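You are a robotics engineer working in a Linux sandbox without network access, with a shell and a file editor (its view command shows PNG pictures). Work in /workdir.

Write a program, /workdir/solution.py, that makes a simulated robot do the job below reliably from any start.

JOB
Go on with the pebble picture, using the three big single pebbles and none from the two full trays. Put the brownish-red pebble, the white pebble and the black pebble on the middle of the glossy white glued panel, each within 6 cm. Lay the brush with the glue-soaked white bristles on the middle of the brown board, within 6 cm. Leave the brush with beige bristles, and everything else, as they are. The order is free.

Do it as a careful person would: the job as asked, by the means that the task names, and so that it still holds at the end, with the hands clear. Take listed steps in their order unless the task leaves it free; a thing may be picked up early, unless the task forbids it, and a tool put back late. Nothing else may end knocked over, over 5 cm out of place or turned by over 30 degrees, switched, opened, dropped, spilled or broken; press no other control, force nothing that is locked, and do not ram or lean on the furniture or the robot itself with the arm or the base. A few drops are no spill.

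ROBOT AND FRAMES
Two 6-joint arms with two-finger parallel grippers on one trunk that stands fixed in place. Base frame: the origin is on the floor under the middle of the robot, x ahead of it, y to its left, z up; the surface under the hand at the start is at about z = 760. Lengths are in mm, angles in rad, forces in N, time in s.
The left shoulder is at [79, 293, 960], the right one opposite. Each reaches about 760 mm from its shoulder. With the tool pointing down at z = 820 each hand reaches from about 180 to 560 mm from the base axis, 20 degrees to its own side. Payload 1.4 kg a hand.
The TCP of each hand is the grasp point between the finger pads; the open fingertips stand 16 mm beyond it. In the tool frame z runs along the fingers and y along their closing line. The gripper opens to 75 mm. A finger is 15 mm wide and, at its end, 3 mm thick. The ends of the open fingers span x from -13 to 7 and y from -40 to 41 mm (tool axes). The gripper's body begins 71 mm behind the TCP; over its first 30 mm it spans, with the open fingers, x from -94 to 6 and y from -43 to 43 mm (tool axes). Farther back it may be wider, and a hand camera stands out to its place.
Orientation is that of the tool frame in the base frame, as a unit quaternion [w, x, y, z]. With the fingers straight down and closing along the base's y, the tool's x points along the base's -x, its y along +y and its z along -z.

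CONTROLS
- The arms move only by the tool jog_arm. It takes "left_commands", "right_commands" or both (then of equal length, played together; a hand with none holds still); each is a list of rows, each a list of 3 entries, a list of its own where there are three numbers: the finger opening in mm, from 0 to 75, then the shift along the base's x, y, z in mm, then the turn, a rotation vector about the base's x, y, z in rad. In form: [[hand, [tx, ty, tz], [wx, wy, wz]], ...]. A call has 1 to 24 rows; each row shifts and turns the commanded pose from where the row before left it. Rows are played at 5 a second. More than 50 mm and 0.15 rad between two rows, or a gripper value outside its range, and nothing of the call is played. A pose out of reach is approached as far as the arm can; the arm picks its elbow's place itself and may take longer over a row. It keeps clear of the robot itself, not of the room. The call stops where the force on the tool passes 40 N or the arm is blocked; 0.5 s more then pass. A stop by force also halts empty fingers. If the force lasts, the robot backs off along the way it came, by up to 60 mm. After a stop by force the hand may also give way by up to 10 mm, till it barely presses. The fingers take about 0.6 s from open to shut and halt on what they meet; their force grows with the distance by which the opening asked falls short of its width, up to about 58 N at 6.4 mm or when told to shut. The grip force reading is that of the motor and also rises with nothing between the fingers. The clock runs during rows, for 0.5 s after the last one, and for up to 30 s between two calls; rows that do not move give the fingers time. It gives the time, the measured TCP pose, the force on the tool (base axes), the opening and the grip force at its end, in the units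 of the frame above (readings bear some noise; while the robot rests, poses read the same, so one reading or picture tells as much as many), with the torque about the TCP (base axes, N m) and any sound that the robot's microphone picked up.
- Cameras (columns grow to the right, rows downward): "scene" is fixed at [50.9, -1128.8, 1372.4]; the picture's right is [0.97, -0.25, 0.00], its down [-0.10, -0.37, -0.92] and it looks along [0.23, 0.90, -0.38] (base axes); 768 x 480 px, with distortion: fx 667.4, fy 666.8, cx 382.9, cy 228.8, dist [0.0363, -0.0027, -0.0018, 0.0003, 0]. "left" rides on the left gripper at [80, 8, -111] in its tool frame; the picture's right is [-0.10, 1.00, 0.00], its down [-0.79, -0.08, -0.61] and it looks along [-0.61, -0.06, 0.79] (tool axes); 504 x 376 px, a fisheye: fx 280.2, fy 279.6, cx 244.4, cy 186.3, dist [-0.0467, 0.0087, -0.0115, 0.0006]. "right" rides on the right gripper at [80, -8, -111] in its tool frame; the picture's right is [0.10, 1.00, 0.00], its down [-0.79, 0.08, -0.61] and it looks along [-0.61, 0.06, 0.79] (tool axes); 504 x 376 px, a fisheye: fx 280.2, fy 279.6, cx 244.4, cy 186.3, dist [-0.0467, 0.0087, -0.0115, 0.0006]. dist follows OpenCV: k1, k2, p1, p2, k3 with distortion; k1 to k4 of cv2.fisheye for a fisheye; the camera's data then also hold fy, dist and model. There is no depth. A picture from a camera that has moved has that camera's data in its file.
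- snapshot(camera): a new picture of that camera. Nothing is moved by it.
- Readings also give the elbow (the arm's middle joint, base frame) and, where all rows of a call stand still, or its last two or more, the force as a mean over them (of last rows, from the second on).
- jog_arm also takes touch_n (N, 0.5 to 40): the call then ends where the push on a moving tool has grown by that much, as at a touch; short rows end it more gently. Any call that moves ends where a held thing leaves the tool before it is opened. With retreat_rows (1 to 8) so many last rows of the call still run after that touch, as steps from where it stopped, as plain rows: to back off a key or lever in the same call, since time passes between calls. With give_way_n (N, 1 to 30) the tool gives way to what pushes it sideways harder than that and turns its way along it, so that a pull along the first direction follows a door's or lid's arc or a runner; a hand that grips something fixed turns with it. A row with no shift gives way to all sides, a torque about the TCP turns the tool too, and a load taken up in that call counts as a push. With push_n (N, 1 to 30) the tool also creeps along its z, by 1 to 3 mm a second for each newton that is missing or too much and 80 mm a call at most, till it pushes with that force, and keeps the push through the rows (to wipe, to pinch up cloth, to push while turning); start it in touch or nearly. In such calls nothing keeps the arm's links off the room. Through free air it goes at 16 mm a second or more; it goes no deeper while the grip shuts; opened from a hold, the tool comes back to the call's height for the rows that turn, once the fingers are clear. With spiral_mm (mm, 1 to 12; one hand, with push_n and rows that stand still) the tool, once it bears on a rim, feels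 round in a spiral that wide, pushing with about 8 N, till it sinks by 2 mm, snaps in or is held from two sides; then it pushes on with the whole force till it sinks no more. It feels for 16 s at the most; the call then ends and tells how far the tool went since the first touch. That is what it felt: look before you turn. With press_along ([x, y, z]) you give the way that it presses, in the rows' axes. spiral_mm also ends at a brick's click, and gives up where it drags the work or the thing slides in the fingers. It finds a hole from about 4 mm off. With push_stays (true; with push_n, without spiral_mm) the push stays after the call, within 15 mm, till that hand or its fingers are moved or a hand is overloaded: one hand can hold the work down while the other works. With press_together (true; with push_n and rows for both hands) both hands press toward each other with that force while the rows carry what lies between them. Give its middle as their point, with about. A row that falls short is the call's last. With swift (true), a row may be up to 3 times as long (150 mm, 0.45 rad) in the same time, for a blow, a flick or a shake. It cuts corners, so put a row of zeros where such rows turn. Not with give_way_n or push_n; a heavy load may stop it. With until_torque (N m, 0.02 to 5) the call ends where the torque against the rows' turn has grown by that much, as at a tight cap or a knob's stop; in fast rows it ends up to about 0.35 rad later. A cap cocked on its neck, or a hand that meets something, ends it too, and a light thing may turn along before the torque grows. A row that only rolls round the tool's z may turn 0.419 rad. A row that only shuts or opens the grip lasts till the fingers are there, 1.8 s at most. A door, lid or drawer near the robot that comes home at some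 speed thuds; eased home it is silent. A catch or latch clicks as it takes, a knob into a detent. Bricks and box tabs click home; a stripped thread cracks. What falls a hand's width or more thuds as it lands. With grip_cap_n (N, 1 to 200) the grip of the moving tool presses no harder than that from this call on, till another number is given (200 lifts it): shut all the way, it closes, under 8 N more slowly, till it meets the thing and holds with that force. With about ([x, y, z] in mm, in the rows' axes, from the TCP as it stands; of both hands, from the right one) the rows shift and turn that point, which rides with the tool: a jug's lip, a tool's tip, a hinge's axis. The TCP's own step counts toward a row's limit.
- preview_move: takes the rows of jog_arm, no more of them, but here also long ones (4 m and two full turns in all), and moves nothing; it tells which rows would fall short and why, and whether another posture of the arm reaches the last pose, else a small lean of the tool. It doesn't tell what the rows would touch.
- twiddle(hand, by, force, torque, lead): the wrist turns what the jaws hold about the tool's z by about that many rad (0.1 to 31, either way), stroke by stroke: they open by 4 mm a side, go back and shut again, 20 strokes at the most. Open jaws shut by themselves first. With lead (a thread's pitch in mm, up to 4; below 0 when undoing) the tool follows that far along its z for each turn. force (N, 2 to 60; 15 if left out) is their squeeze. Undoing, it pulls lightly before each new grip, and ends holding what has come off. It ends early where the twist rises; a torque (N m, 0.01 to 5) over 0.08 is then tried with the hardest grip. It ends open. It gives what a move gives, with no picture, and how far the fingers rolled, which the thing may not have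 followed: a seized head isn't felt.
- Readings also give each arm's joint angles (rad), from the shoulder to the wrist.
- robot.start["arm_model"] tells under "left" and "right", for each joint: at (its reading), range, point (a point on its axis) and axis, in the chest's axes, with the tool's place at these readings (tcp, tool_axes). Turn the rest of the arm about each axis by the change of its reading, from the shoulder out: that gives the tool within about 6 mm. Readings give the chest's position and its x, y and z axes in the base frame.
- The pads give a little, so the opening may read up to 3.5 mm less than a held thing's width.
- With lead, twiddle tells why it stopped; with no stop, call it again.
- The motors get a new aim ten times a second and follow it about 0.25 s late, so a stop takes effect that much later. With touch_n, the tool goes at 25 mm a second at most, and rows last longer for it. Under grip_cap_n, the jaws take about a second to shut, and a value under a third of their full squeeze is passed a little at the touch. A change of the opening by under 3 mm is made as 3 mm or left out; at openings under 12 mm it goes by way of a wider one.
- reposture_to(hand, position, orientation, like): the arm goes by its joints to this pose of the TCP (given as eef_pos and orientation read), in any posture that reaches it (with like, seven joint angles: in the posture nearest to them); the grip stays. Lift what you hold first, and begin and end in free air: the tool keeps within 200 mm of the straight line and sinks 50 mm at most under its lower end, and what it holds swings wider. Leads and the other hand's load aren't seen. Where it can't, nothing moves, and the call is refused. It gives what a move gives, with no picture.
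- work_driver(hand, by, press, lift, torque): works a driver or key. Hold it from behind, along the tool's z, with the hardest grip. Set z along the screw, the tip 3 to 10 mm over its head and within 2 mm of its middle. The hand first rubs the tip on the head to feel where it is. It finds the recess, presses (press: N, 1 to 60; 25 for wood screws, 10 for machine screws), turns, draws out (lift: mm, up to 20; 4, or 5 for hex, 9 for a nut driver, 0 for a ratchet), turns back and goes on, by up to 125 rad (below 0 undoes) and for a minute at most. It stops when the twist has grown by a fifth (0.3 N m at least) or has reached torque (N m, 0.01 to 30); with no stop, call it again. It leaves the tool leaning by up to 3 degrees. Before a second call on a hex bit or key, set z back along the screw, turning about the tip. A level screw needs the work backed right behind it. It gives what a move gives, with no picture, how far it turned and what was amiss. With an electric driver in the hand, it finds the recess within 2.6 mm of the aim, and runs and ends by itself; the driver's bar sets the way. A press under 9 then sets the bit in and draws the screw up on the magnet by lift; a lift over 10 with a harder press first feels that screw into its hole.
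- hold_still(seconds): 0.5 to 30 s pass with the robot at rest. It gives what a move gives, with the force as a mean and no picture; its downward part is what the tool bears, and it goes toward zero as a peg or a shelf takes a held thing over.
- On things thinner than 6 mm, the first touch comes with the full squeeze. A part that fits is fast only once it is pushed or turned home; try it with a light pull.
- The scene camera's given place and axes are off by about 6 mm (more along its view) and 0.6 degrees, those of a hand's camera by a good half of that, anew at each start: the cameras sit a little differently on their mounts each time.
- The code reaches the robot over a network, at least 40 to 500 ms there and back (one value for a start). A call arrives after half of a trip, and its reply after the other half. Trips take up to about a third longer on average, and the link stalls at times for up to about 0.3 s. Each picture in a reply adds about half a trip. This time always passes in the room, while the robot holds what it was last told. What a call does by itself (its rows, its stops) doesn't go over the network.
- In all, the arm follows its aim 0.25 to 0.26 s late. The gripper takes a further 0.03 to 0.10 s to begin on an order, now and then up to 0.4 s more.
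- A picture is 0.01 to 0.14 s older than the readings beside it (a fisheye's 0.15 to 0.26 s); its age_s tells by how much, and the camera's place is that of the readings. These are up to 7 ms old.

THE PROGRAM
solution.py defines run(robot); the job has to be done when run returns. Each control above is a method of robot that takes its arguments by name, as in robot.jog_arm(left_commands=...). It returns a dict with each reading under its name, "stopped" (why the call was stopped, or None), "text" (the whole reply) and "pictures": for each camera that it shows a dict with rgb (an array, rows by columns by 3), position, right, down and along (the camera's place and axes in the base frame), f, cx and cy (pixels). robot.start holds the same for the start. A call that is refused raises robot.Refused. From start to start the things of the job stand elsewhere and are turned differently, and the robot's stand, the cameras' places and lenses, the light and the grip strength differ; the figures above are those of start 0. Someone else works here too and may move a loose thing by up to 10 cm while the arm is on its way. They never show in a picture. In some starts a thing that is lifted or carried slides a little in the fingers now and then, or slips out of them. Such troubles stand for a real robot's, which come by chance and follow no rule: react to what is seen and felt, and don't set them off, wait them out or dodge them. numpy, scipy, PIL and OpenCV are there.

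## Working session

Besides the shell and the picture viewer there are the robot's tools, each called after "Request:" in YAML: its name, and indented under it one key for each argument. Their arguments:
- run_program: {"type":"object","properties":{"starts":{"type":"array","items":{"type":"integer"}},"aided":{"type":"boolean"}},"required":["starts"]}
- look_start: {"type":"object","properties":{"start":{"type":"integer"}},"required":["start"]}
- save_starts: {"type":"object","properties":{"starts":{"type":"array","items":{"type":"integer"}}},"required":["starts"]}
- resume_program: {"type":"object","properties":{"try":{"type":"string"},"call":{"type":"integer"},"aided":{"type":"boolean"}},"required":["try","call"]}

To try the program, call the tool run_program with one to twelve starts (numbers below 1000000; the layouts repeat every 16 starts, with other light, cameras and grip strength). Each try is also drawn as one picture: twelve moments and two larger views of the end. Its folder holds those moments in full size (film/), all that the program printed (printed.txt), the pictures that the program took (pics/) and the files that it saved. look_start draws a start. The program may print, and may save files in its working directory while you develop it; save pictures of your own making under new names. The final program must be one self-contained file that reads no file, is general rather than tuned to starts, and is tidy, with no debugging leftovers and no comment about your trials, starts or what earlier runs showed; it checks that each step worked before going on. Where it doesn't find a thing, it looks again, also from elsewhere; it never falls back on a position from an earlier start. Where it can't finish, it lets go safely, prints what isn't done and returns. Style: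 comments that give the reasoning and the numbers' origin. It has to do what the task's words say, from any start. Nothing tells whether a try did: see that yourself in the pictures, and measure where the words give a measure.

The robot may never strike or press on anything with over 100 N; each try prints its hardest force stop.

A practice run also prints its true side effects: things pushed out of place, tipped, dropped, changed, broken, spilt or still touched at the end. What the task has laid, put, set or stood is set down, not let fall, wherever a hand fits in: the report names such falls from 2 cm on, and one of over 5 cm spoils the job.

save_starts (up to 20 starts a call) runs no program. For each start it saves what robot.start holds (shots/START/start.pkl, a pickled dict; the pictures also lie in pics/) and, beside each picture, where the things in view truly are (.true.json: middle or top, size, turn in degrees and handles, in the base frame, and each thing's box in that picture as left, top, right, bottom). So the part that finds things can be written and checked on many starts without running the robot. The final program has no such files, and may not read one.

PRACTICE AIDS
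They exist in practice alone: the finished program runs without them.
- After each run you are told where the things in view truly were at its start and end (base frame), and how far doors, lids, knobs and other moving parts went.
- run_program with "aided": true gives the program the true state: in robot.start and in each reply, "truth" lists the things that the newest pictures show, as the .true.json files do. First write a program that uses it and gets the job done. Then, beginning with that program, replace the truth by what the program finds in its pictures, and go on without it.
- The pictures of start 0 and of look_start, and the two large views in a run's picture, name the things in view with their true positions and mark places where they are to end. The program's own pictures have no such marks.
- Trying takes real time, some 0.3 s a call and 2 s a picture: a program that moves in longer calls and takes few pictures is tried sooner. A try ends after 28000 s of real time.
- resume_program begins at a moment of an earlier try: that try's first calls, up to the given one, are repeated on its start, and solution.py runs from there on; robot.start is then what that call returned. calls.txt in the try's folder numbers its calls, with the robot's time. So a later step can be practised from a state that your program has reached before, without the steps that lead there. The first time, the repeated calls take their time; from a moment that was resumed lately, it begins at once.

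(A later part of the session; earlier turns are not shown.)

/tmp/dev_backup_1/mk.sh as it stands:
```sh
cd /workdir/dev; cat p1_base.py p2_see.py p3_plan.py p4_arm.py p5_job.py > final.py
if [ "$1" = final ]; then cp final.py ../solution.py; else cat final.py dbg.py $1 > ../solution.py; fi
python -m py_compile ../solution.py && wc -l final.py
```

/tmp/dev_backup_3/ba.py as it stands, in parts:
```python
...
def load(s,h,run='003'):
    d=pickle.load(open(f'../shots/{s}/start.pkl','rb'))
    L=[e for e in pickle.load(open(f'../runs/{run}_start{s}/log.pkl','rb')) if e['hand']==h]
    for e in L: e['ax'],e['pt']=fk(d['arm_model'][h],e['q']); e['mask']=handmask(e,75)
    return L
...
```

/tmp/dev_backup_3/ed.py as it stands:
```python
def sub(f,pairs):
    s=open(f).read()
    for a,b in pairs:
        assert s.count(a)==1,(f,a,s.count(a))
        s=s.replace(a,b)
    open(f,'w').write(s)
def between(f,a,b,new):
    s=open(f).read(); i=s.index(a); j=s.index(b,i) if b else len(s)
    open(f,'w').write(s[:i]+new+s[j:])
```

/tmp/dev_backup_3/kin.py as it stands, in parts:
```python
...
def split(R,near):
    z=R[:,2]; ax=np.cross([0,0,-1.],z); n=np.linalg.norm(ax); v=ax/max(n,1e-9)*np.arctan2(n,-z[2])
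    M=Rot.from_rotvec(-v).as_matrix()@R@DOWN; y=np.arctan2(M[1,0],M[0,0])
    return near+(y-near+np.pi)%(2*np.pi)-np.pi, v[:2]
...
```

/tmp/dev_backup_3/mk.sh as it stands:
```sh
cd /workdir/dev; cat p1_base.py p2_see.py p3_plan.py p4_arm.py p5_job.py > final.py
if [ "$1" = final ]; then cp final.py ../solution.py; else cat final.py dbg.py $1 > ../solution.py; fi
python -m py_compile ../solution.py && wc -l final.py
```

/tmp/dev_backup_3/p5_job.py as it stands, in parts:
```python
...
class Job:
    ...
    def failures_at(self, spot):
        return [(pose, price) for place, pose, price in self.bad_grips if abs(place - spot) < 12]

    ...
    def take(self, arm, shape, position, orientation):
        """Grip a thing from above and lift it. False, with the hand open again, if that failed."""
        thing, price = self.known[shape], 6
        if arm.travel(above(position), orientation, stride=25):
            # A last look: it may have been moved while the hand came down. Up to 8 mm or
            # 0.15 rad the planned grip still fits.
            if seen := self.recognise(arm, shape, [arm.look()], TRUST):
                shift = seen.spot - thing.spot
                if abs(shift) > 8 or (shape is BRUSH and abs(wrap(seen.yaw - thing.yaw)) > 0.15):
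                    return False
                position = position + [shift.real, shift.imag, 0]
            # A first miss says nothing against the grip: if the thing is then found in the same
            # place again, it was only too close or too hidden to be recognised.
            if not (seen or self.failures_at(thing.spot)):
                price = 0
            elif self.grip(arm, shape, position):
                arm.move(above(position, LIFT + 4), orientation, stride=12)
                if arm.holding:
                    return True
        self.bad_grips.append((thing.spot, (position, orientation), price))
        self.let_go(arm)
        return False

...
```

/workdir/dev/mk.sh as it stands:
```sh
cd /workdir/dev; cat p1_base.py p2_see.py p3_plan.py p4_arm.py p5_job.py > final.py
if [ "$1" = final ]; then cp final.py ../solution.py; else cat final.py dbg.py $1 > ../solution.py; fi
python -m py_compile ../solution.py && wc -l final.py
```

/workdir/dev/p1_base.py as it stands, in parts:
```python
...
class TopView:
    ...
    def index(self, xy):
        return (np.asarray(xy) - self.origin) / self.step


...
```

View /workdir/runs/030_start2007/film.png

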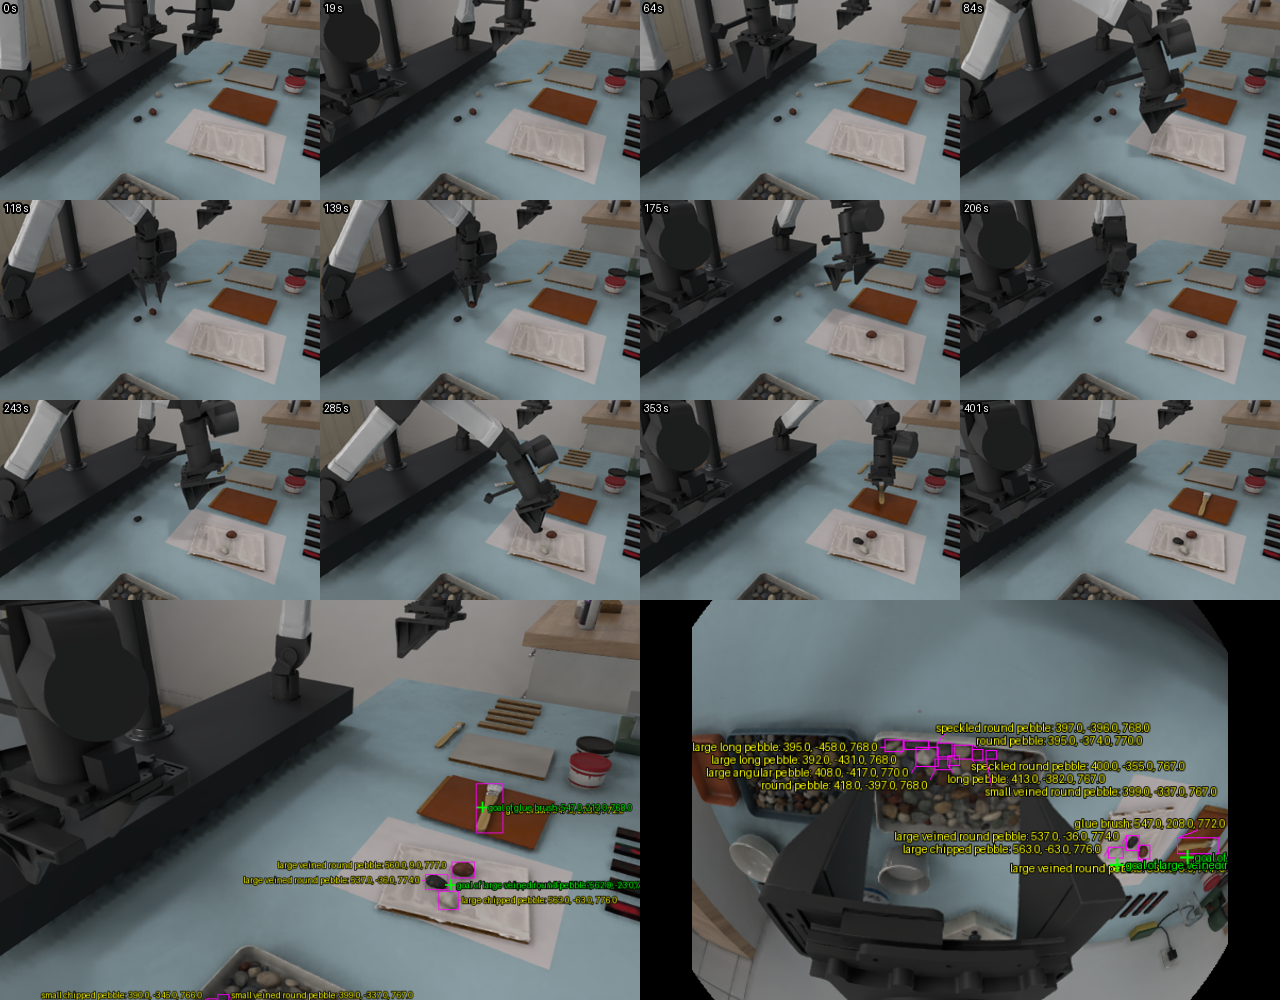

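```bash
cd /workdir; ls runs/031_start2015; head -5 runs/031_start2015/calls.txt | cut -c1-250; for d in runs/030* runs/031*; do echo "$(basename $d) same=$(cmp -s $d/solution.py solution.py && echo y) printed=$(wc -c < $d/printed.txt) stops=$(grep -c -i -E 'stopped|left the tool|thud|sound|refused' $d/calls.txt) jaws=$(grep -c grip_cap $d/calls.txt) previews=$(grep -c preview $d/calls.txt)"; done
python - <<'P'
import numpy as np
R={2000:((521,-152),[(533,-123),(544,-172),(499,-160)],(488,144),(493,142)),
2001:((571,-136),[(574,-107),(594,-149),(543,-140)],(536,138),(534,139)),
2002:((482,-98),[(487,-67),(511,-103),(459,-112)],(559,167),(553,163)),
2003:((495,-122),[(499,-93),(513,-133),(465,-131)],(493,148),(492,156)),
2004:((602,-125),[(613,-98),(623,-145),(580,-133)],(627,127),(621,126)),
2005:((555,-51),[(550,-11),(585,-68),(528,-66)],(537,237),(539,239)),
2006:((600,-87),[(602,-60),(622,-105),(570,-98)],(606,191),(593,184)),
2007:((562,-23),[(560,9),(563,-63),(537,-36)],(547,213),(547,208)),
2008:((569,-93),[(566,-60),(598,-106),(540,-104)],(523,161),(521,158)),
2009:((578,-97),[(580,-67),(594,-114),(547,-104)],(597,131),(590,121)),
2010:((611,-77),[(613,-50),(637,-95),(580,-91)],(619,189),(619,190)),
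2011:((533,-57),[(531,-27),(556,-74),(506,-71)],(593,180),(586,182)),
2012:((588,-95),[(588,-66),(611,-115),(555,-106)],(475,168),(469,151)),
2013:((539,-84),[(544,-51),(567,-100),(515,-92)],(610,212),(606,203)),
2014:((487,-98),[(486,-67),(510,-107),(461,-110)],(505,154),(514,170)),
2015:((548,-125),[(554,-103),(571,-139),(527,-135)],(543,112),(541,114))}
for k,(p,ps,b,br) in R.items(): print(k,np.linalg.norm(np.subtract(ps,p),axis=1).round(),np.linalg.norm(np.subtract(b,br)).round())
P
```

```text
calls.txt
film
film.png
pics
printed.txt
solution.py
1 3.1 s jog_arm
2 7.8 s jog_arm
3 7.9 s snapshot
4 8.1 s snapshot
5 10.5 s jog_arm
030_start2000 same=y printed=0 stops=0 jaws=0 previews=4
030_start2001 same=y printed=0 stops=0 jaws=0 previews=4
030_start2002 same=y printed=0 stops=0 jaws=0 previews=5
030_start2003 same=y printed=0 stops=0 jaws=0 previews=6
030_start2004 same=y printed=0 stops=0 jaws=0 previews=4
030_start2005 same=y printed=0 stops=0 jaws=0 previews=5
030_start2006 same=y printed=0 stops=0 jaws=0 previews=4
030_start2007 same=y printed=0 stops=0 jaws=0 previews=4
031_start2008 same=y printed=0 stops=0 jaws=0 previews=5
031_start2009 same=y printed=0 stops=0 jaws=0 previews=4
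031_start2010 same=y printed=0 stops=0 jaws=0 previews=6
031_start2011 same=y printed=0 stops=0 jaws=0 previews=5
031_start2012 same=y printed=0 stops=0 jaws=0 previews=4
031_start2013 same=y printed=0 stops=0 jaws=0 previews=4
031_start2014 same=y printed=0 stops=0 jaws=0 previews=5
031_start2015 same=y printed=0 stops=0 jaws=0 previews=6
2000 [31. 30. 23.] 5.0
2001 [29. 26. 28.] 2.0
2002 [31. 29. 27.] 7.0
2003 [29. 21. 31.] 8.0
2004 [29. 29. 23.] 6.0
2005 [40. 34. 31.] 3.0
2006 [27. 28. 32.] 15.0
2007 [32. 40. 28.] 5.0
2008 [33. 32. 31.] 4.0
2009 [30. 23. 32.] 12.0
2010 [27. 32. 34.] 1.0
2011 [30. 29. 30.] 7.0
2012 [29. 30. 35.] 18.0
2013 [33. 32. 25.] 10.0
2014 [31. 25. 29.] 18.0
2015 [23. 27. 23.] 3.0
```

```bash
cd /workdir; python - <<'P'
import glob,itertools
for d in sorted(glob.glob('runs/03[01]*')):
    k=[l.split()[3][0] for l in open(d+'/calls.txt') if len(l.split())>3]
    s=''.join(k); s=s[s.index('p'):]
    print(d[-4:],' '.join(('| P' if c=='p' else c)+str(len(list(g))) for c,g in itertools.groupby(s)).replace('s2','s'))
P
ls runs/031_start2015/pics | head -5; ls runs/031_start2015/pics | wc -l
```

```text
2000 | P1 j1 s j47 s j1 s j1 s j2 | P1 j1 s j43 s j1 s j1 s j2 | P1 j1 s j44 s j3 s j1 s j2 | P1 j1 s j41 s j1 s j1 s j2 s j1 s j1 s j1 s j2
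2001 | P1 j1 s j40 s j1 s j1 s j2 | P1 j1 s j40 s j1 s j1 s j2 | P1 j1 s j44 s j3 s j1 s j2 | P1 j1 s j37 s j1 s j1 s j2 s j1 s j1 s j1 s j2
2002 | P1 j1 s j43 s j1 s j1 s j2 | P1 j1 s j43 s j1 s j1 s j2 | P1 j1 s j8 s j1 s j2 | P1 j4 s j44 s j3 s j1 s j2 | P1 j1 s j43 s j1 s j1 s j2 s j1 s j1 s j1 s j2
2003 | P1 j1 s j40 s j1 s j1 s j2 | P1 j1 s j43 s j1 s j1 s j2 | P2 j2 s j47 s j3 s j1 s j2 | P1 j2 s j7 s j2 s j2 s j2 s j2 | P1 j1 s j41 s j1 s j1 s j2 s j1 s j1 s j1 s j2
2004 | P1 j1 s j40 s j1 s j1 s j2 | P1 j1 s j44 s j1 s j1 s j2 | P1 j1 s j42 s j3 s j1 s j2 | P1 j1 s j42 s j1 s j1 s j2 s j1 s j1 s j1 s j2
2005 | P1 j1 s j38 s j1 s j1 s j2 | P2 j2 s j38 s j1 s j1 s j2 | P1 j1 s j41 s j3 s j1 s j2 | P1 j1 s j40 s j1 s j1 s j2 s j1 s j1 s j1 s j2
2006 | P1 j1 s j44 s j1 s j1 s j2 | P1 j1 s j49 s j1 s j1 s j2 | P1 j1 s j44 s j3 s j1 s j2 | P1 j1 s j41 s j1 s j1 s j2 s j1 s j1 s j1 s j2
2007 | P1 j1 s j42 s j3 s j1 s j2 | P1 j1 s j44 s j3 s j1 s j2 | P1 j1 s j43 s j3 s j1 s j2 | P1 j1 s j44 s j1 s j1 s j2 s j1 s j1 s j1 s j2
2008 | P1 j1 s j43 s j1 s j1 s j2 | P1 j1 s j44 s j1 s j1 s j2 | P1 j1 s j48 s j3 s j1 s j2 | P1 j1 s j6 s j1 s j1 s j1 s j1 s j2 | P1 j1 s j41 s j1 s j1 s j2 s j1 s j1 s j1 s j2
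2009 | P1 j1 s j46 s j1 s j1 s j2 | P1 j1 s j41 s j1 s j1 s j2 | P1 j1 s j44 s j3 s j1 s j2 | P1 j1 s j43 s j1 s j1 s j2 s j1 s j1 s j1 s j2
2010 | P1 j1 s j44 s j1 s j1 s j2 | P1 j1 s j8 s j1 s j2 | P1 j1 s j42 s j1 s j1 s j2 | P1 j1 s j43 s j3 s j1 s j2 | P1 j1 s j6 s j1 s j2 | P1 j1 s j43 s j1 s j1 s j2 s j1 s j1 s j1 s j2
2011 | P1 j1 s j41 s j1 s j1 s j2 | P1 j1 s j41 s j1 s j1 s j2 | P1 j1 s j42 s j3 s j1 s j2 | P1 j1 s j32 s j1 s j1 s j2 | P1 j1 s j39 s j1 s j1 s j2 s j1 s j1 s j1 s j2
2012 | P1 j1 s j41 s j1 s j2 s j2 | P1 j2 s j42 s j1 s j1 s j2 | P1 j1 s j44 s j3 s j1 s j2 | P1 j1 s j39 s j1 s j1 s j2 s j1 s j1 s j1 s j2
2013 | P1 j1 s j45 s j1 s j1 s j2 | P1 j1 s j42 s j1 s j1 s j2 | P1 j1 s j48 s j3 s j1 s j2 | P1 j1 s j42 s j1 s j1 s j2 s j1 s j1 s j1 s j2
2014 | P1 j1 s j40 s j1 s j1 s j2 | P1 j1 s j41 s j1 s j1 s j2 | P1 j1 s j43 s j3 s j1 s j2 | P1 j1 s j6 s j1 s j2 s j2 s j2 | P1 j1 s j40 s j1 s j1 s j2 s j1 s j1 s j1 s j2
2015 | P1 j1 s j40 s j1 s j1 s j2 | P1 j1 s j40 s j1 s j1 s j2 | P1 j1 s j43 s j3 s j1 s j2 | P1 j1 s j27 s j1 s j2 | P1 j1 s j31 s j1 s j1 s j2 | P1 j1 s j38 s j1 s j1 s j2 s j1 s j1 s j1 s j2
000_left.json
000_left.png
000_right.json
000_right.png
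000_scene.json
178
```

```bash
cd /workdir; python - <<'P'
import glob,os,cv2,numpy as np,json
rows=[]
def pics(d):
    fs=sorted(glob.glob(d+'/pics/*_left.png')+glob.glob(d+'/pics/*_right.png'))
    return fs
for d in ['runs/031_start2011','runs/031_start2015']:
    fs=pics(d); print(d,[os.path.basename(f)[:-4] for f in fs[-40:]])
    print([ (i+1,l.split()[1]) for i,l in enumerate(open(d+'/calls.txt')) if 'preview' in l], [i+1 for i,l in enumerate(open(d+'/calls.txt')) if 'snap' in l][-40:])
P
cat runs/031_start2015/pics/$(ls runs/031_start2015/pics | tail -2 | head -1) | head -c 600
```

```text
runs/031_start2011 ['131_right', '132_right', '179_right', '180_right', '182_right', '183_right', '185_right', '186_right', '192_right', '193_right', '239_right', '240_right', '245_left', '246_left', '248_left', '249_left', '254_left', '255_left', '291_left', '292_left', '294_left', '295_left', '297_left', '298_left', '303_left', '305_left', '347_left', '348_left', '350_left', '351_left', '353_left', '354_left', '357_right', '358_right', '361_right', '362_right', '364_right', '365_right', '367_right', '368_right']
[(53, '130.9'), (108, '201.3'), (163, '272.5'), (221, '351.8'), (267, '414.4')] [110, 111, 153, 154, 156, 157, 159, 160, 165, 166, 209, 210, 214, 215, 217, 218, 223, 224, 257, 258, 260, 261, 263, 264, 269, 270, 310, 311, 313, 314, 316, 317, 320, 321, 323, 324, 326, 327, 329, 330]
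runs/031_start2015 ['182_right', '183_right', '188_right', '189_right', '236_right', '237_right', '242_left', '243_left', '245_left', '246_left', '251_left', '252_left', '282_left', '283_left', '286_left', '287_left', '292_left', '293_left', '327_left', '328_left', '330_left', '331_left', '333_left', '334_left', '339_left', '340_left', '381_left', '382_left', '384_left', '385_left', '388_left', '389_left', '392_right', '393_right', '395_right', '396_right', '398_right', '399_right', '401_right', '402_right']
[(53, '120.6'), (107, '179.9'), (161, '238.6'), (220, '304.1'), (258, '348.1'), (303, '398.9')] [157, 158, 163, 164, 208, 209, 213, 214, 216, 217, 222, 223, 251, 252, 254, 255, 260, 261, 293, 294, 296, 297, 299, 300, 305, 306, 345, 346, 348, 349, 351, 352, 355, 356, 358, 359, 361, 362, 364, 365]
{"position": [390.1, -144.2, 936.2], "right": [-0.0993, 0.9947, -0.025], "down": [0.5367, 0.0747, 0.8405], "along": [0.838, 0.07, -0.5412], "f": 280.2, "cx": 244.4, "cy": 186.3, "fy": 279.6, "dist": [-0.0467, 0.0087, -0.0115, 0.0006], "model": "fisheye", "age_s": 0.222}
```

```bash
cd /workdir; python - <<'P'
import cv2,numpy as np,json
def row(d,ns):
    out=[]
    for n in ns:
        im=cv2.imread(f'{d}/pics/{n}_left.png'); j=json.load(open(f'{d}/pics/{n}_left.json'))
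        cv2.putText(im,f"{d[-4:]} #{n} {np.round(j['position']).astype(int)}",(40,20),0,.55,(0,255,255),2)
        out.append(cv2.resize(im,None,fx=.7,fy=.7))
    return np.hstack(out)
cv2.imwrite('/tmp/m.png',np.vstack([row('runs/031_start2011',[255,292,298,305]),row('runs/031_start2015',[252,283,287,293]),row('runs/031_start2015',[328,334,340,382])]))
P
```

```text
(no output)
```

View /tmp/m.png

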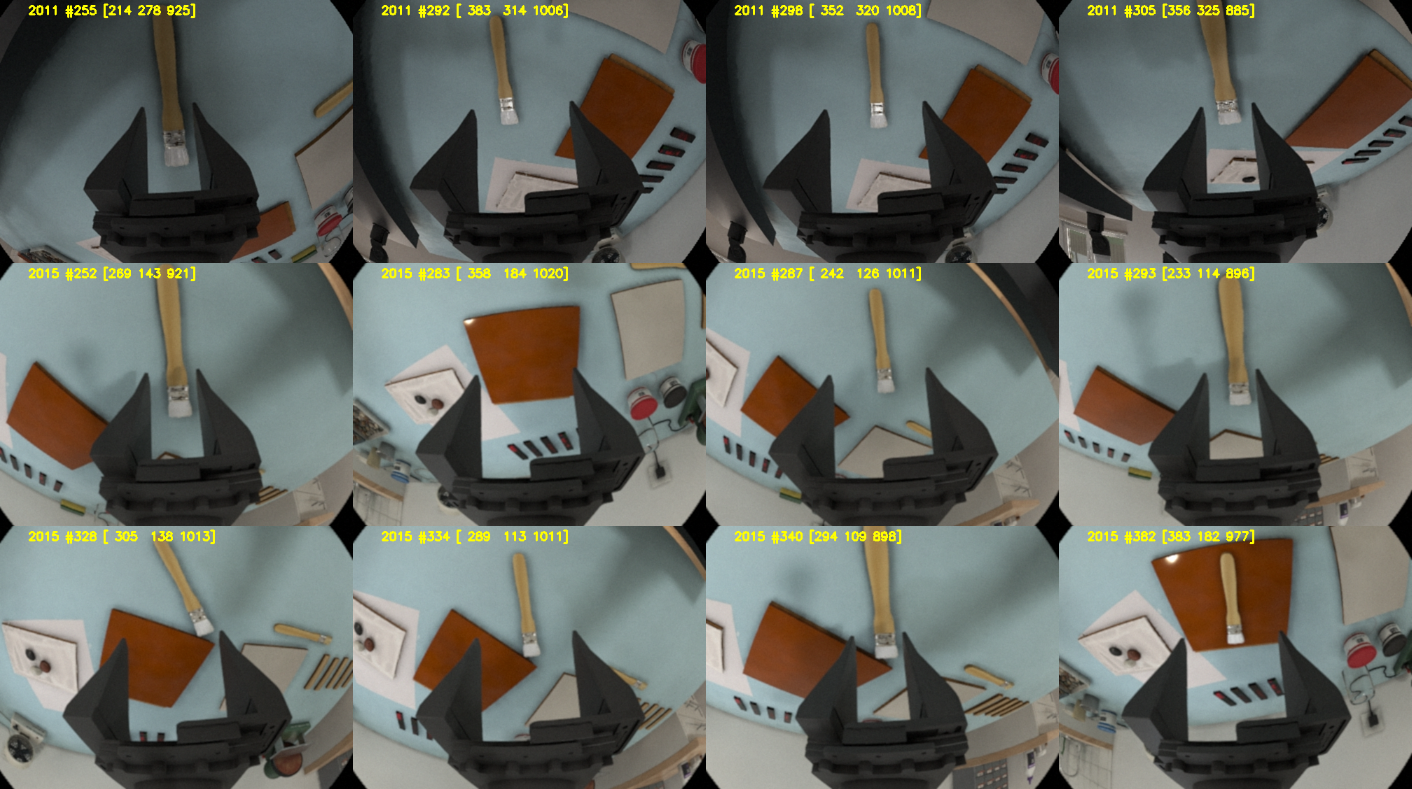

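```bash
cd /workdir/dev; bash mk.sh
```

```text
1331 final.py
```

Request:
run_program:
  starts: [2011,2015]

```text
start 2011: the program ran to its end; ended at 497 s after 325 calls; force stops 0; side effects: none; picture: runs/032_start2011/film.png
truly, at the start (base frame, mm): large veined round pebble middle [314.0, -81.0, 768.0], turned -39.0 degrees; glued panel top [533.0, -57.0, 768.0], turned -96.0 degrees; large chipped pebble middle [257.0, 140.0, 767.0], turned -117.0 degrees; large veined round pebble middle [201.0, -250.0, 766.0], turned -164.0 degrees; glue brush middle [266.0, 241.0, 764.0], turned -33.0 degrees; brown board top [593.0, 180.0, 768.0], turned 177.0 degrees; glued panel middle [533.0, -54.0, 764.0], turned -96.0 degrees; paper sheet middle [550.0, -50.0, 760.0], its own corners [[402.0, 55.0, 760.0], [401.0, -155.0, 761.0], [698.0, -155.0, 761.0], [699.0, 55.0, 760.0]], 100% lying open; small veined angular pebble middle [415.0, -330.0, 767.0], turned 22.0 degrees; veined round pebble middle [391.0, -340.0, 767.0], turned 66.0 degrees; chipped pebble middle [406.0, -340.0, 768.0], turned 111.0 degrees; large angular pebble middle [429.0, -341.0, 771.0], turned -136.0 degrees; long pebble middle [452.0, -330.0, 767.0], turned 14.0 degrees; round pebble middle [400.0, -356.0, 769.0], turned -29.0 degrees; angular pebble middle [447.0, -350.0, 768.0], turned 112.0 degrees; speckled chipped pebble middle [463.0, -343.0, 768.0], turned 171.0 degrees
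truly, at the end (base frame, mm): large veined round pebble middle [536.0, -26.0, 777.0], turned 18.0 degrees; glued panel top [533.0, -57.0, 768.0], turned -96.0 degrees; large chipped pebble middle [557.0, -72.0, 776.0], turned -156.0 degrees; large veined round pebble middle [509.0, -69.0, 774.0], turned -154.0 degrees; glue brush middle [595.0, 179.0, 772.0], turned 93.0 degrees; brown board top [593.0, 180.0, 768.0], turned 177.0 degrees; round pebble middle [395.0, -424.0, 770.0], turned 125.0 degrees; small veined round pebble middle [399.0, -387.0, 767.0], turned -80.0 degrees; speckled round pebble middle [400.0, -405.0, 767.0], turned 147.0 degrees; paint brush middle [385.0, 449.0, 764.0], turned 88.0 degrees; speckled round pebble middle [399.0, -373.0, 767.0], turned -142.0 degrees; round pebble middle [400.0, -356.0, 769.0], turned -29.0 degrees; speckled round pebble middle [397.0, -446.0, 768.0], turned -159.0 degrees; veined round pebble middle [391.0, -340.0, 767.0], turned 66.0 degrees; speckled round pebble middle [415.0, -394.0, 770.0], turned -163.0 degrees; speckled long pebble middle [412.0, -379.0, 766.0], turned 34.0 degrees
s:l s:r m:brown m:white m:black takefail:glue brus m:glue  m:glue  m:glue  t=496

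start 2015: the program ran to its end; ended at 478 s after 379 calls; force stops 0; side effects: none; picture: runs/032_start2015/film.png
truly, at the start (base frame, mm): large veined round pebble middle [395.0, -220.0, 768.0], turned 115.0 degrees; glued panel top [548.0, -125.0, 768.0], turned -13.0 degrees; large chipped pebble middle [375.0, 25.0, 767.0], turned 126.0 degrees; large veined round pebble middle [414.0, -284.0, 766.0], turned 53.0 degrees; glue brush middle [334.0, 189.0, 764.0], turned 40.0 degrees; brown board top [543.0, 112.0, 768.0], turned 73.0 degrees; painted board middle [548.0, 110.0, 764.0], turned 73.0 degrees; glued panel middle [545.0, -124.0, 764.0], turned -13.0 degrees; small long pebble middle [450.0, -378.0, 766.0], turned -166.0 degrees; veined round pebble middle [441.0, -390.0, 767.0], turned 66.0 degrees; small veined angular pebble middle [465.0, -380.0, 767.0], turned 22.0 degrees; chipped pebble middle [456.0, -390.0, 768.0], turned 111.0 degrees; round pebble middle [450.0, -406.0, 769.0], turned -29.0 degrees; large angular pebble middle [479.0, -391.0, 771.0], turned -136.0 degrees; paint brush middle [435.0, 399.0, 764.0], turned 88.0 degrees; long pebble middle [502.0, -380.0, 767.0], turned 14.0 degrees
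truly, at the end (base frame, mm): large veined round pebble middle [557.0, -102.0, 777.0], turned -165.0 degrees; glued panel top [548.0, -125.0, 768.0], turned -13.0 degrees; large chipped pebble middle [571.0, -141.0, 776.0], turned 77.0 degrees; large veined round pebble middle [525.0, -135.0, 774.0], turned 16.0 degrees; glue brush middle [540.0, 118.0, 772.0], turned -20.0 degrees; brown board top [543.0, 112.0, 768.0], turned 73.0 degrees; paint brush middle [435.0, 399.0, 764.0], turned 88.0 degrees; veined round pebble middle [441.0, -390.0, 767.0], turned 66.0 degrees; round pebble middle [450.0, -406.0, 769.0], turned -29.0 degrees; speckled round pebble middle [449.0, -423.0, 767.0], turned -142.0 degrees; small long pebble middle [450.0, -378.0, 766.0], turned -166.0 degrees; chipped pebble middle [456.0, -390.0, 768.0], turned 111.0 degrees; speckled round pebble middle [450.0, -455.0, 767.0], turned 147.0 degrees; round pebble middle [445.0, -474.0, 770.0], turned 125.0 degrees; small veined angular pebble middle [465.0, -380.0, 767.0], turned 22.0 degrees; speckled round pebble middle [465.0, -444.0, 770.0], turned -163.0 degrees
s:l s:r m:brown m:white m:black STOP:stopped in row 6 (left hand): the held thing left the tool; the comman takefail:glue brus m:glue  takefail:glue brus m:glue  m:glue  m:glue  t=478
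```

```bash
cd /workdir/dev; cp /tmp/final_v2.py ../solution.py; for s in 2011 2015; do echo == $s; awk '/MOVE glue/{f=1} f' ../runs/032_start$s/log.txt | grep -v -E "look|relax|INSPECT  brown|find brown|can_come" | cut -c1-150 | head -64; done
```

```text
== 2011
 338.9 #222 MOVE glue brush
 341.7 #223     r move err [-2.1 -1.5 -7.6] n 1 -> True [481.8 -83.3 872.4] (30 16 0) op 74.9 gf 0 lead [1.9 1.4 7.7]
 346.0 #224     r move err [-0.4 1.6 -2.0] n 1 -> True [299.6 -398.4 978.0] (0 1 1) op 74.9 gf 0 lead [0.3 -1.6 2.0]
 349.9 #225     l move err [-0.9 -0.1 2.5] n 1 -> True [484.0 143.1 909.7] (20 16 0) op 75.0 gf 0 lead [0.9 0.1 -2.6]
 349.9 #227 INSPECT  glue brush 
 355.0 #228     l move err [2.5 -1.2 -0.9] n 1 -> True [245.1 253.1 903.1] (-30 0 0) op 75.0 gf 0 lead [-2.5 1.3 0.9]
 355.0 #230   find glue brush [27] 760.0 (267+240j) => 264.8 240.6 yaw 327  score 0.93
 360.2 #232     l set_jaws 38.0 n 2 -> None [243.4 253.8 903.1] (-30 0 0) op 37.0 gf 0 lead [-0.8 0.6 0.9]
 360.2 #233 TAKE  glue brush  
 362.8 #234     l move err [-3.1 -0.6 0.6] n 1 -> True [267.2 236.4 810.1] (-33 -8 0) op 37.0 gf 0 lead [3.2 0.7 -0.5]
 362.8 #236   find glue brush [28] 760.0 (265+241j) => None
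 366.3 #238     l set_jaws 51.0 n 2 -> None [267.3 236.5 809.8] (-33 -8 0) op 51.1 gf 0 lead [3.1 0.6 -0.2]
 368.4 #239     l move err [-2.3 0.4 -3.4] n 1 -> True [265.0 236.9 842.4] (-33 -9 0) op 51.1 gf 0 lead [2.3 -0.4 3.5]
 368.4 #239 TAKE FAILED
 368.4 #239 MOVE glue brush
 370.8 #241     l set_jaws 75.0 n 2 -> None [265.0 236.8 842.5] (-33 -9 0) op 75.0 gf 0 lead [2.3 -0.3 3.4]
 375.0 #242     l move err [-1.7 0.2 1.5] n 1 -> True [479.8 139.4 908.7] (20 17 0) op 75.0 gf 0 lead [1.6 -0.2 -1.6]
 375.0 #244 INSPECT  glue brush 
 380.2 #245     l move err [2.2 -1.8 -0.8] n 1 -> True [243.0 252.7 903.2] (-30 0 1) op 75.0 gf 0 lead [-2.2 1.9 0.8]
 380.2 #247   find glue brush [30] 760.0 (265+241j) => 224.1 207.9 yaw 326  score 0.93
 380.2 #247 MOVE glue brush
 385.0 #248     l move err [-1.0 -1.8 1.8] n 1 -> True [514.2 264.7 909.0] (-50 16 0) op 75.0 gf 0 lead [1.1 1.9 -1.8]
 385.0 #250 INSPECT  glue brush 
 390.9 #251     l move err [1.6 -2.8 -0.6] n 1 -> True [239.5 229.0 903.4] (-120 0 0) op 75.0 gf 0 lead [-1.5 2.9 0.6]
 390.9 #253   find glue brush [32] 760.0 (224+208j) => 225.1 207.6 yaw 326  score 0.89
 395.5 #255     l set_jaws 38.0 n 2 -> None [238.7 230.4 903.5] (-120 0 0) op 37.0 gf 0 lead [-0.7 1.5 0.5]
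 395.5 #256 TAKE  glue brush  
 401.0 #257     l move err [-2.1 0.2 0.6] n 1 -> True [228.6 204.2 810.1] (-34 -8 0) op 37.0 gf 0 lead [2.2 -0.2 -0.5]
 401.0 #259   find glue brush [33] 760.0 (225+208j) => 224.1 208.6 yaw 326  score 0.92
 415.0 #271     l sink dz 1.1 n 12 -> True [230.6 204.5 778.7] (-34 -8 0) op 36.9 gf 0 lead [-3.9 3.9 -12.0]
 424.4 #279     l hover err [2.5 -1.3 2.2] n 8 -> None [232.1 203.7 779.8] (-34 -8 0) op 37.0 gf 0 lead [-0.9 2.9 -2.6]
 427.3 #281     l set_jaws 0 n 2 -> None [231.8 203.2 779.6] (-34 -8 0) op 17.1 gf 27 lead [-0.6 3.4 -2.5]
 429.8 #282     l move err [-3.2 -0.0 -2.7] n 1 -> True [226.4 205.0 810.8] (-34 -9 0) op 12.9 gf 31 lead [3.2 0.1 2.8]
 429.8 #282 DELIVER  glue brush  
 429.8 #282 CARRY  glue brush  
 437.3 #284     l move err [-0.4 -0.7 3.7] n 2 -> True [589.9 184.1 823.7] (92 -8 -8) op 12.9 gf 31 lead [0.5 0.7 -3.7]
 444.7 #291     l sink dz 6.7 n 7 -> False [592.5 183.3 794.7] (93 -8 -8) op 12.9 gf 32 lead [-2.0 1.5 -8.3]
 450.8 #296     l ease_down dz 2.6 n 12 -> None [592.0 183.5 790.6] (93 -8 -8) op 12.9 gf 32 lead [-1.4 1.3 -7.4]
 450.8 #296     TRACE 34.3/-7.3 30.1/-8.1 24.3/-7.3 19.7/-7.7 15.4/-8.5 10.5/-8.6 6.7/-8.3 4.5/-8.0 3.8/-9.4 3.0/-10.6 2.3/-11.9
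 453.1 #298     l set_jaws 34 n 2 -> None [592.7 183.5 790.5] (93 -8 -8) op 33.8 gf 0 lead [-2.1 1.3 -7.3]
 455.1 #299     l move err [-4.9 0.1 -11.5] n 1 -> True [587.9 183.6 815.0] (93 -8 -6) op 33.8 gf 0 lead [4.7 -0.1 11.8]
 455.1 #299 INSPECT  glue brush
 457.4 #301     l set_jaws 75.0 n 2 -> None [589.2 183.5 818.9] (93 -7 -7) op 75.0 gf 0 lead [3.5 -0.0 7.9]
 463.1 #302     l move err [-1.8 0.5 -5.3] n 1 -> True [529.3 172.0 894.0] (10 15 -1) op 75.0 gf 0 lead [1.7 -0.5 5.4]
 463.1 #304   find glue brush [34] 768.0 (593+182j) => 593.8 176.4 yaw 93  score 0.94
 466.5 #305     l move err [-2.4 -0.5 -4.5] n 1 -> True [476.4 162.4 902.8] (10 16 0) op 75.0 gf 0 lead [2.3 0.5 4.5]
 466.5 #307 INSPECT  glue brush
 469.8 #308     l move err [-2.2 -3.3 3.7] n 1 -> True [529.5 162.1 903.0] (10 18 -1) op 75.0 gf 0 lead [2.1 3.4 -4.0]
 469.8 #310   find glue brush [36] 768.0 (594+176j) => 593.6 179.1 yaw 94  score 0.94
 475.2 #311     l move err [0.2 -2.4 -0.7] n 1 -> True [300.2 397.6 979.3] (0 0 0) op 75.0 gf 0 lead [-0.2 2.5 0.7]
 475.2 #311 INSPECT  glued panel
 479.6 #312     r move err [0.3 -0.2 4.3] n 1 -> True [441.0 -73.4 922.3] (10 9 0) op 74.9 gf 0 lead [-0.2 0.3 -4.3]
 479.6 #314   find glued panel [37] 760.0 (527-58j) => 525.5 -56.6 yaw 173  score 0.84
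 483.8 #315     r move err [1.1 -0.1 8.3] n 1 -> True [501.9 -37.8 869.4] (20 22 0) op 74.9 gf 0 lead [-0.9 0.2 -8.4]
 483.8 #317 INSPECT  white pebble
 486.5 #318     r move err [-0.8 0.1 1.3] n 1 -> True [519.8 -82.4 859.6] (20 21 -1) op 74.9 gf 0 lead [0.9 -0.0 -1.3]
 486.5 #320   find white pebble [39] 768.0 (549-72j) => 550.5 -73.3 yaw 28 EDGE score 0.87
 486.5 #320 INSPECT  black pebble
 489.5 #321     r move err [2.1 -1.4 -4.9] n 1 -> True [484.5 -77.7 853.5] (20 15 0) op 74.9 gf 0 lead [-2.2 1.4 4.9]
 489.5 #323   find black pebble [40] 768.0 (503-69j) => 503.4 -68.2 yaw 24  score 0.92
 492.2 #324     r move err [-2.3 -1.8 -7.7] n 1 -> True [482.1 -79.4 872.3] (20 15 0) op 74.9 gf 0 lead [2.1 1.7 7.7]
 496.7 #325     r move err [-1.3 2.4 -2.2] n 1 -> True [298.7 -397.6 977.8] (0 0 1) op 74.9 gf 0 lead [1.2 -2.4 2.3]
== 2015
 288.3 #215 MOVE glue brush
 290.4 #216     r move err [-3.5 -1.4 -8.0] n 1 -> True [492.2 -147.1 872.0] (20 16 0) op 74.7 gf 0 lead [3.3 1.4 8.2]
 294.1 #217     r move err [-2.1 -0.6 -3.5] n 1 -> True [297.9 -400.6 976.5] (0 0 0) op 74.7 gf 0 lead [2.1 0.7 3.5]
 298.0 #218     l move err [-0.5 1.4 2.2] n 1 -> True [446.3 98.7 924.1] (10 9 0) op 75.0 gf 0 lead [0.5 -1.4 -2.2]
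 298.0 #220 INSPECT  glue brush 
 301.3 #221     l move err [-1.0 -0.9 -1.0] n 1 -> True [310.2 170.5 903.1] (39 0 1) op 75.0 gf 0 lead [1.1 0.9 1.0]
 301.3 #223   find glue brush [27] 760.0 (332+189j) => 331.4 186.4 yaw 40  score 0.93
 304.7 #225     l set_jaws 38.0 n 2 -> None [310.2 170.5 903.3] (40 0 1) op 38.1 gf 0 lead [1.1 0.9 0.8]
 304.7 #226 TAKE  glue brush  
 307.0 #227     l move err [1.6 -0.4 4.2] n 1 -> True [336.9 189.2 813.2] (41 0 0) op 38.1 gf 0 lead [-1.6 0.4 -4.2]
 307.0 #229   find glue brush [28] 760.0 (331+186j) => 330.4 186.2 yaw 40  score 0.95
 318.0 #241     l sink dz -0.8 n 12 -> True [334.1 189.3 776.2] (41 0 -1) op 38.1 gf 0 lead [-1.5 0.8 -11.0]
 326.7 #250     l hover err [1.5 -0.6 0.0] n 9 -> None [335.7 188.8 777.0] (41 0 -1) op 37.8 gf 0 lead [-3.8 0.6 -2.6]
 329.5 #252     l set_jaws 0 n 2 -> None [333.8 189.0 777.0] (40 0 0) op 13.9 gf 28 lead [-1.9 0.4 -2.5]
 331.7 #253      stop left stopped in row 6 (left hand): the held thing left the tool; the commanded pose is now the measured one
 331.7 #253     l move err [-4.4 1.4 -3.9] n 1 -> False [329.8 190.8 809.1] (40 -1 1) op 0.0 gf 26 lead [0.0 0.0 0.0]
 333.6 #255     l set_jaws 34 n 2 -> None [329.7 190.8 809.2] (40 -1 1) op 34.1 gf 0 lead [0.1 0.0 -0.1]
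 335.5 #256     l move err [-1.9 1.0 -5.0] n 1 -> True [327.8 191.8 840.2] (40 -1 2) op 34.1 gf 0 lead [1.8 -1.0 5.0]
 335.5 #256 TAKE FAILED
 335.5 #256 MOVE glue brush
 338.1 #258     l set_jaws 75.0 n 2 -> None [328.7 191.7 841.4] (41 -1 1) op 75.0 gf 0 lead [0.9 -0.9 3.8]
 341.9 #259     l move err [-0.8 2.0 3.4] n 1 -> True [448.1 143.6 925.3] (-20 9 0) op 75.0 gf 0 lead [0.8 -2.0 -3.4]
 341.9 #261 INSPECT  glue brush 
 346.3 #262     l move err [0.5 0.3 -1.3] n 1 -> True [309.6 168.7 902.8] (39 0 0) op 75.0 gf 0 lead [-0.5 -0.3 1.3]
 346.3 #264   find glue brush [30] 760.0 (330+186j) => 328.9 187.2 yaw 35  score 0.93
 350.3 #266     l set_jaws 38.0 n 2 -> None [309.2 168.2 903.2] (40 -1 0) op 36.9 gf 0 lead [-0.1 0.2 0.9]
 350.3 #267 TAKE  glue brush  
 352.6 #268     l move err [1.7 -0.9 3.9] n 1 -> True [319.5 178.5 814.3] (35 16 -1) op 36.9 gf 0 lead [-1.7 0.9 -4.0]
 352.6 #270   find glue brush [31] 760.0 (329+187j) => None
 363.5 #282     l sink dz -0.5 n 12 -> True [318.0 179.3 777.8] (35 16 -1) op 36.9 gf 0 lead [-1.8 2.2 -11.1]
 369.7 #288     l hover err [-0.7 -0.9 0.2] n 6 -> None [317.1 178.5 778.5] (35 16 0) op 36.9 gf 0 lead [3.3 0.3 -1.0]
 372.8 #290     l set_jaws 0 n 2 -> None [318.7 179.3 777.9] (35 16 0) op 0.0 gf 0 lead [1.7 -0.5 -0.4]
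 374.7 #292     l set_jaws 34 n 2 -> None [319.8 178.5 778.2] (35 16 -1) op 34.1 gf 0 lead [0.6 0.3 -0.7]
 376.6 #293     l move err [-3.7 1.2 -3.5] n 1 -> True [316.1 179.7 810.7] (35 15 0) op 34.1 gf 0 lead [3.7 -1.2 3.6]
 376.6 #293 TAKE FAILED
 376.6 #293 MOVE glue brush
 378.8 #295     l set_jaws 75.0 n 2 -> None [316.9 179.3 812.0] (35 16 0) op 74.4 gf 0 lead [2.9 -0.8 2.2]
 383.4 #296     l move err [-1.0 -0.8 4.5] n 1 -> True [476.1 185.2 926.4] (-50 9 0) op 74.4 gf 0 lead [1.1 0.8 -4.5]
 383.4 #298 INSPECT  glue brush 
 388.7 #299     l move err [1.7 2.0 -0.8] n 1 -> True [306.5 175.3 903.3] (29 0 0) op 74.4 gf 0 lead [-1.7 -2.0 0.8]
 388.7 #301   find glue brush [33] 760.0 (329+187j) => 354.9 243.2 yaw 31  score 0.91
 388.7 #301 MOVE glue brush
 392.8 #302     l move err [-0.8 0.6 3.6] n 1 -> True [450.0 147.7 925.5] (-19 8 -1) op 74.4 gf 0 lead [0.8 -0.6 -3.6]
 392.8 #304 INSPECT  glue brush 
 396.8 #305     l move err [0.1 0.3 -0.6] n 1 -> True [331.0 229.7 903.5] (29 0 0) op 74.4 gf 0 lead [-0.1 -0.3 0.6]
 396.8 #307   find glue brush [35] 760.0 (355+243j) => 356.3 245.5 yaw 32  score 0.93
 400.7 #309     l set_jaws 38.0 n 2 -> None [330.9 228.7 903.6] (29 -1 0) op 37.5 gf 0 lead [-0.0 0.7 0.5]
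 400.7 #310 TAKE  glue brush  
 402.9 #311     l move err [2.5 -0.9 5.1] n 1 -> True [360.0 245.4 815.4] (33 16 -1) op 37.5 gf 0 lead [-2.4 0.9 -5.1]
 402.9 #313   find glue brush [36] 760.0 (356+245j) => 353.6 244.4 yaw 31  score 0.94
 415.7 #327     l sink dz -1.5 n 14 -> True [354.8 245.2 776.8] (33 16 -1) op 37.5 gf 1 lead [-0.9 1.8 -15.2]
 422.7 #334     l hover err [0.6 -0.4 -1.1] n 7 -> None [355.4 244.8 777.2] (33 16 0) op 37.5 gf 0 lead [2.7 0.9 -1.2]
 425.8 #336     l set_jaws 0 n 2 -> None [357.3 244.8 777.4] (33 16 -1) op 13.0 gf 27 lead [0.8 0.9 -1.4]
 427.8 #337     l move err [-3.5 0.4 -3.8] n 1 -> True [351.4 245.6 810.5] (32 15 1) op 13.0 gf 27 lead [3.5 -0.4 3.9]
 427.8 #337 DELIVER  glue brush  
 427.8 #337 CARRY  glue brush  
 431.5 #338     l move err [-0.0 1.7 4.2] n 1 -> True [535.5 117.2 822.5] (-20 17 0) op 13.0 gf 27 lead [0.0 -1.7 -4.2]
 437.6 #345     l sink dz 7.4 n 7 -> False [538.7 116.5 793.7] (-21 18 0) op 13.0 gf 28 lead [-3.1 -1.0 -8.9]
 441.9 #349     l ease_down dz 0.4 n 11 -> None [537.3 116.0 786.7] (-21 17 0) op 13.0 gf 28 lead [-1.7 -0.6 -3.1]
 441.9 #349     TRACE 33.8/-6.9 29.5/-7.6 24.7/-7.8 19.7/-7.8 14.9/-8.0 10.3/-8.3 7.4/-8.9 5.1/-8.6 2.6/-8.1 1.0/-8.5
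 443.9 #351     l set_jaws 34 n 2 -> None [537.3 116.5 788.0] (-21 17 0) op 34.1 gf 0 lead [-1.7 -1.1 -4.4]
 445.7 #352     l move err [-3.4 2.6 -9.6] n 1 -> True [534.0 119.1 814.5] (-21 16 0) op 34.1 gf 0 lead [3.3 -2.6 9.7]
 445.7 #352 INSPECT  glue brush
 448.5 #354     l set_jaws 75.0 n 2 -> None [534.1 119.2 814.3] (-21 16 0) op 74.7 gf 0 lead [3.2 -2.7 9.9]
```

```bash
cd /workdir/dev; python - <<'P'
from ed import *
sub('p5_job.py',[("""            if not (seen or self.failures_at(thing.spot)):
""","""            missed_before = any(earlier == 0 for _, earlier in self.failures_at(thing.spot))
            if not (seen or missed_before):
""")])
P
bash mk.sh final; diff /tmp/final_v2.py ../solution.py; awk 'length>118' ../solution.py; cp ../solution.py /tmp/final_v3.py; sed -n '/def take/,/def grip/p' ../solution.py
```

```text
1332 final.py
1215c1215,1216
<             if not (seen or self.failures_at(thing.spot)):
---
>             missed_before = any(earlier == 0 for _, earlier in self.failures_at(thing.spot))
>             if not (seen or missed_before):
    def take(self, arm, shape, position, orientation):
        """Grip a thing from above and lift it. False, with the hand open again, if that failed."""
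        thing, price = self.known[shape], 6
        if arm.travel(above(position), orientation, stride=25):
            # A last look: it may have been moved while the hand came down. Up to 8 mm or
            # 0.15 rad the planned grip still fits.
            if seen := self.recognise(arm, shape, [arm.look()], TRUST):
                shift = seen.spot - thing.spot
                if abs(shift) > 8 or (shape is BRUSH and abs(wrap(seen.yaw - thing.yaw)) > 0.15):
                    return False
                position = position + [shift.real, shift.imag, 0]
            # A first miss says nothing against the grip: if the thing is then found in the same
            # place again, it was only too close or too hidden to be recognised.
            missed_before = any(earlier == 0 for _, earlier in self.failures_at(thing.spot))
            if not (seen or missed_before):
                price = 0
            elif self.grip(arm, shape, position):
                arm.move(above(position, LIFT + 4), orientation, stride=12)
                if arm.holding:
                    return True
        self.bad_grips.append((thing.spot, (position, orientation), price))
        self.let_go(arm)
        return False

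    def grip(self, arm, shape, position):
```

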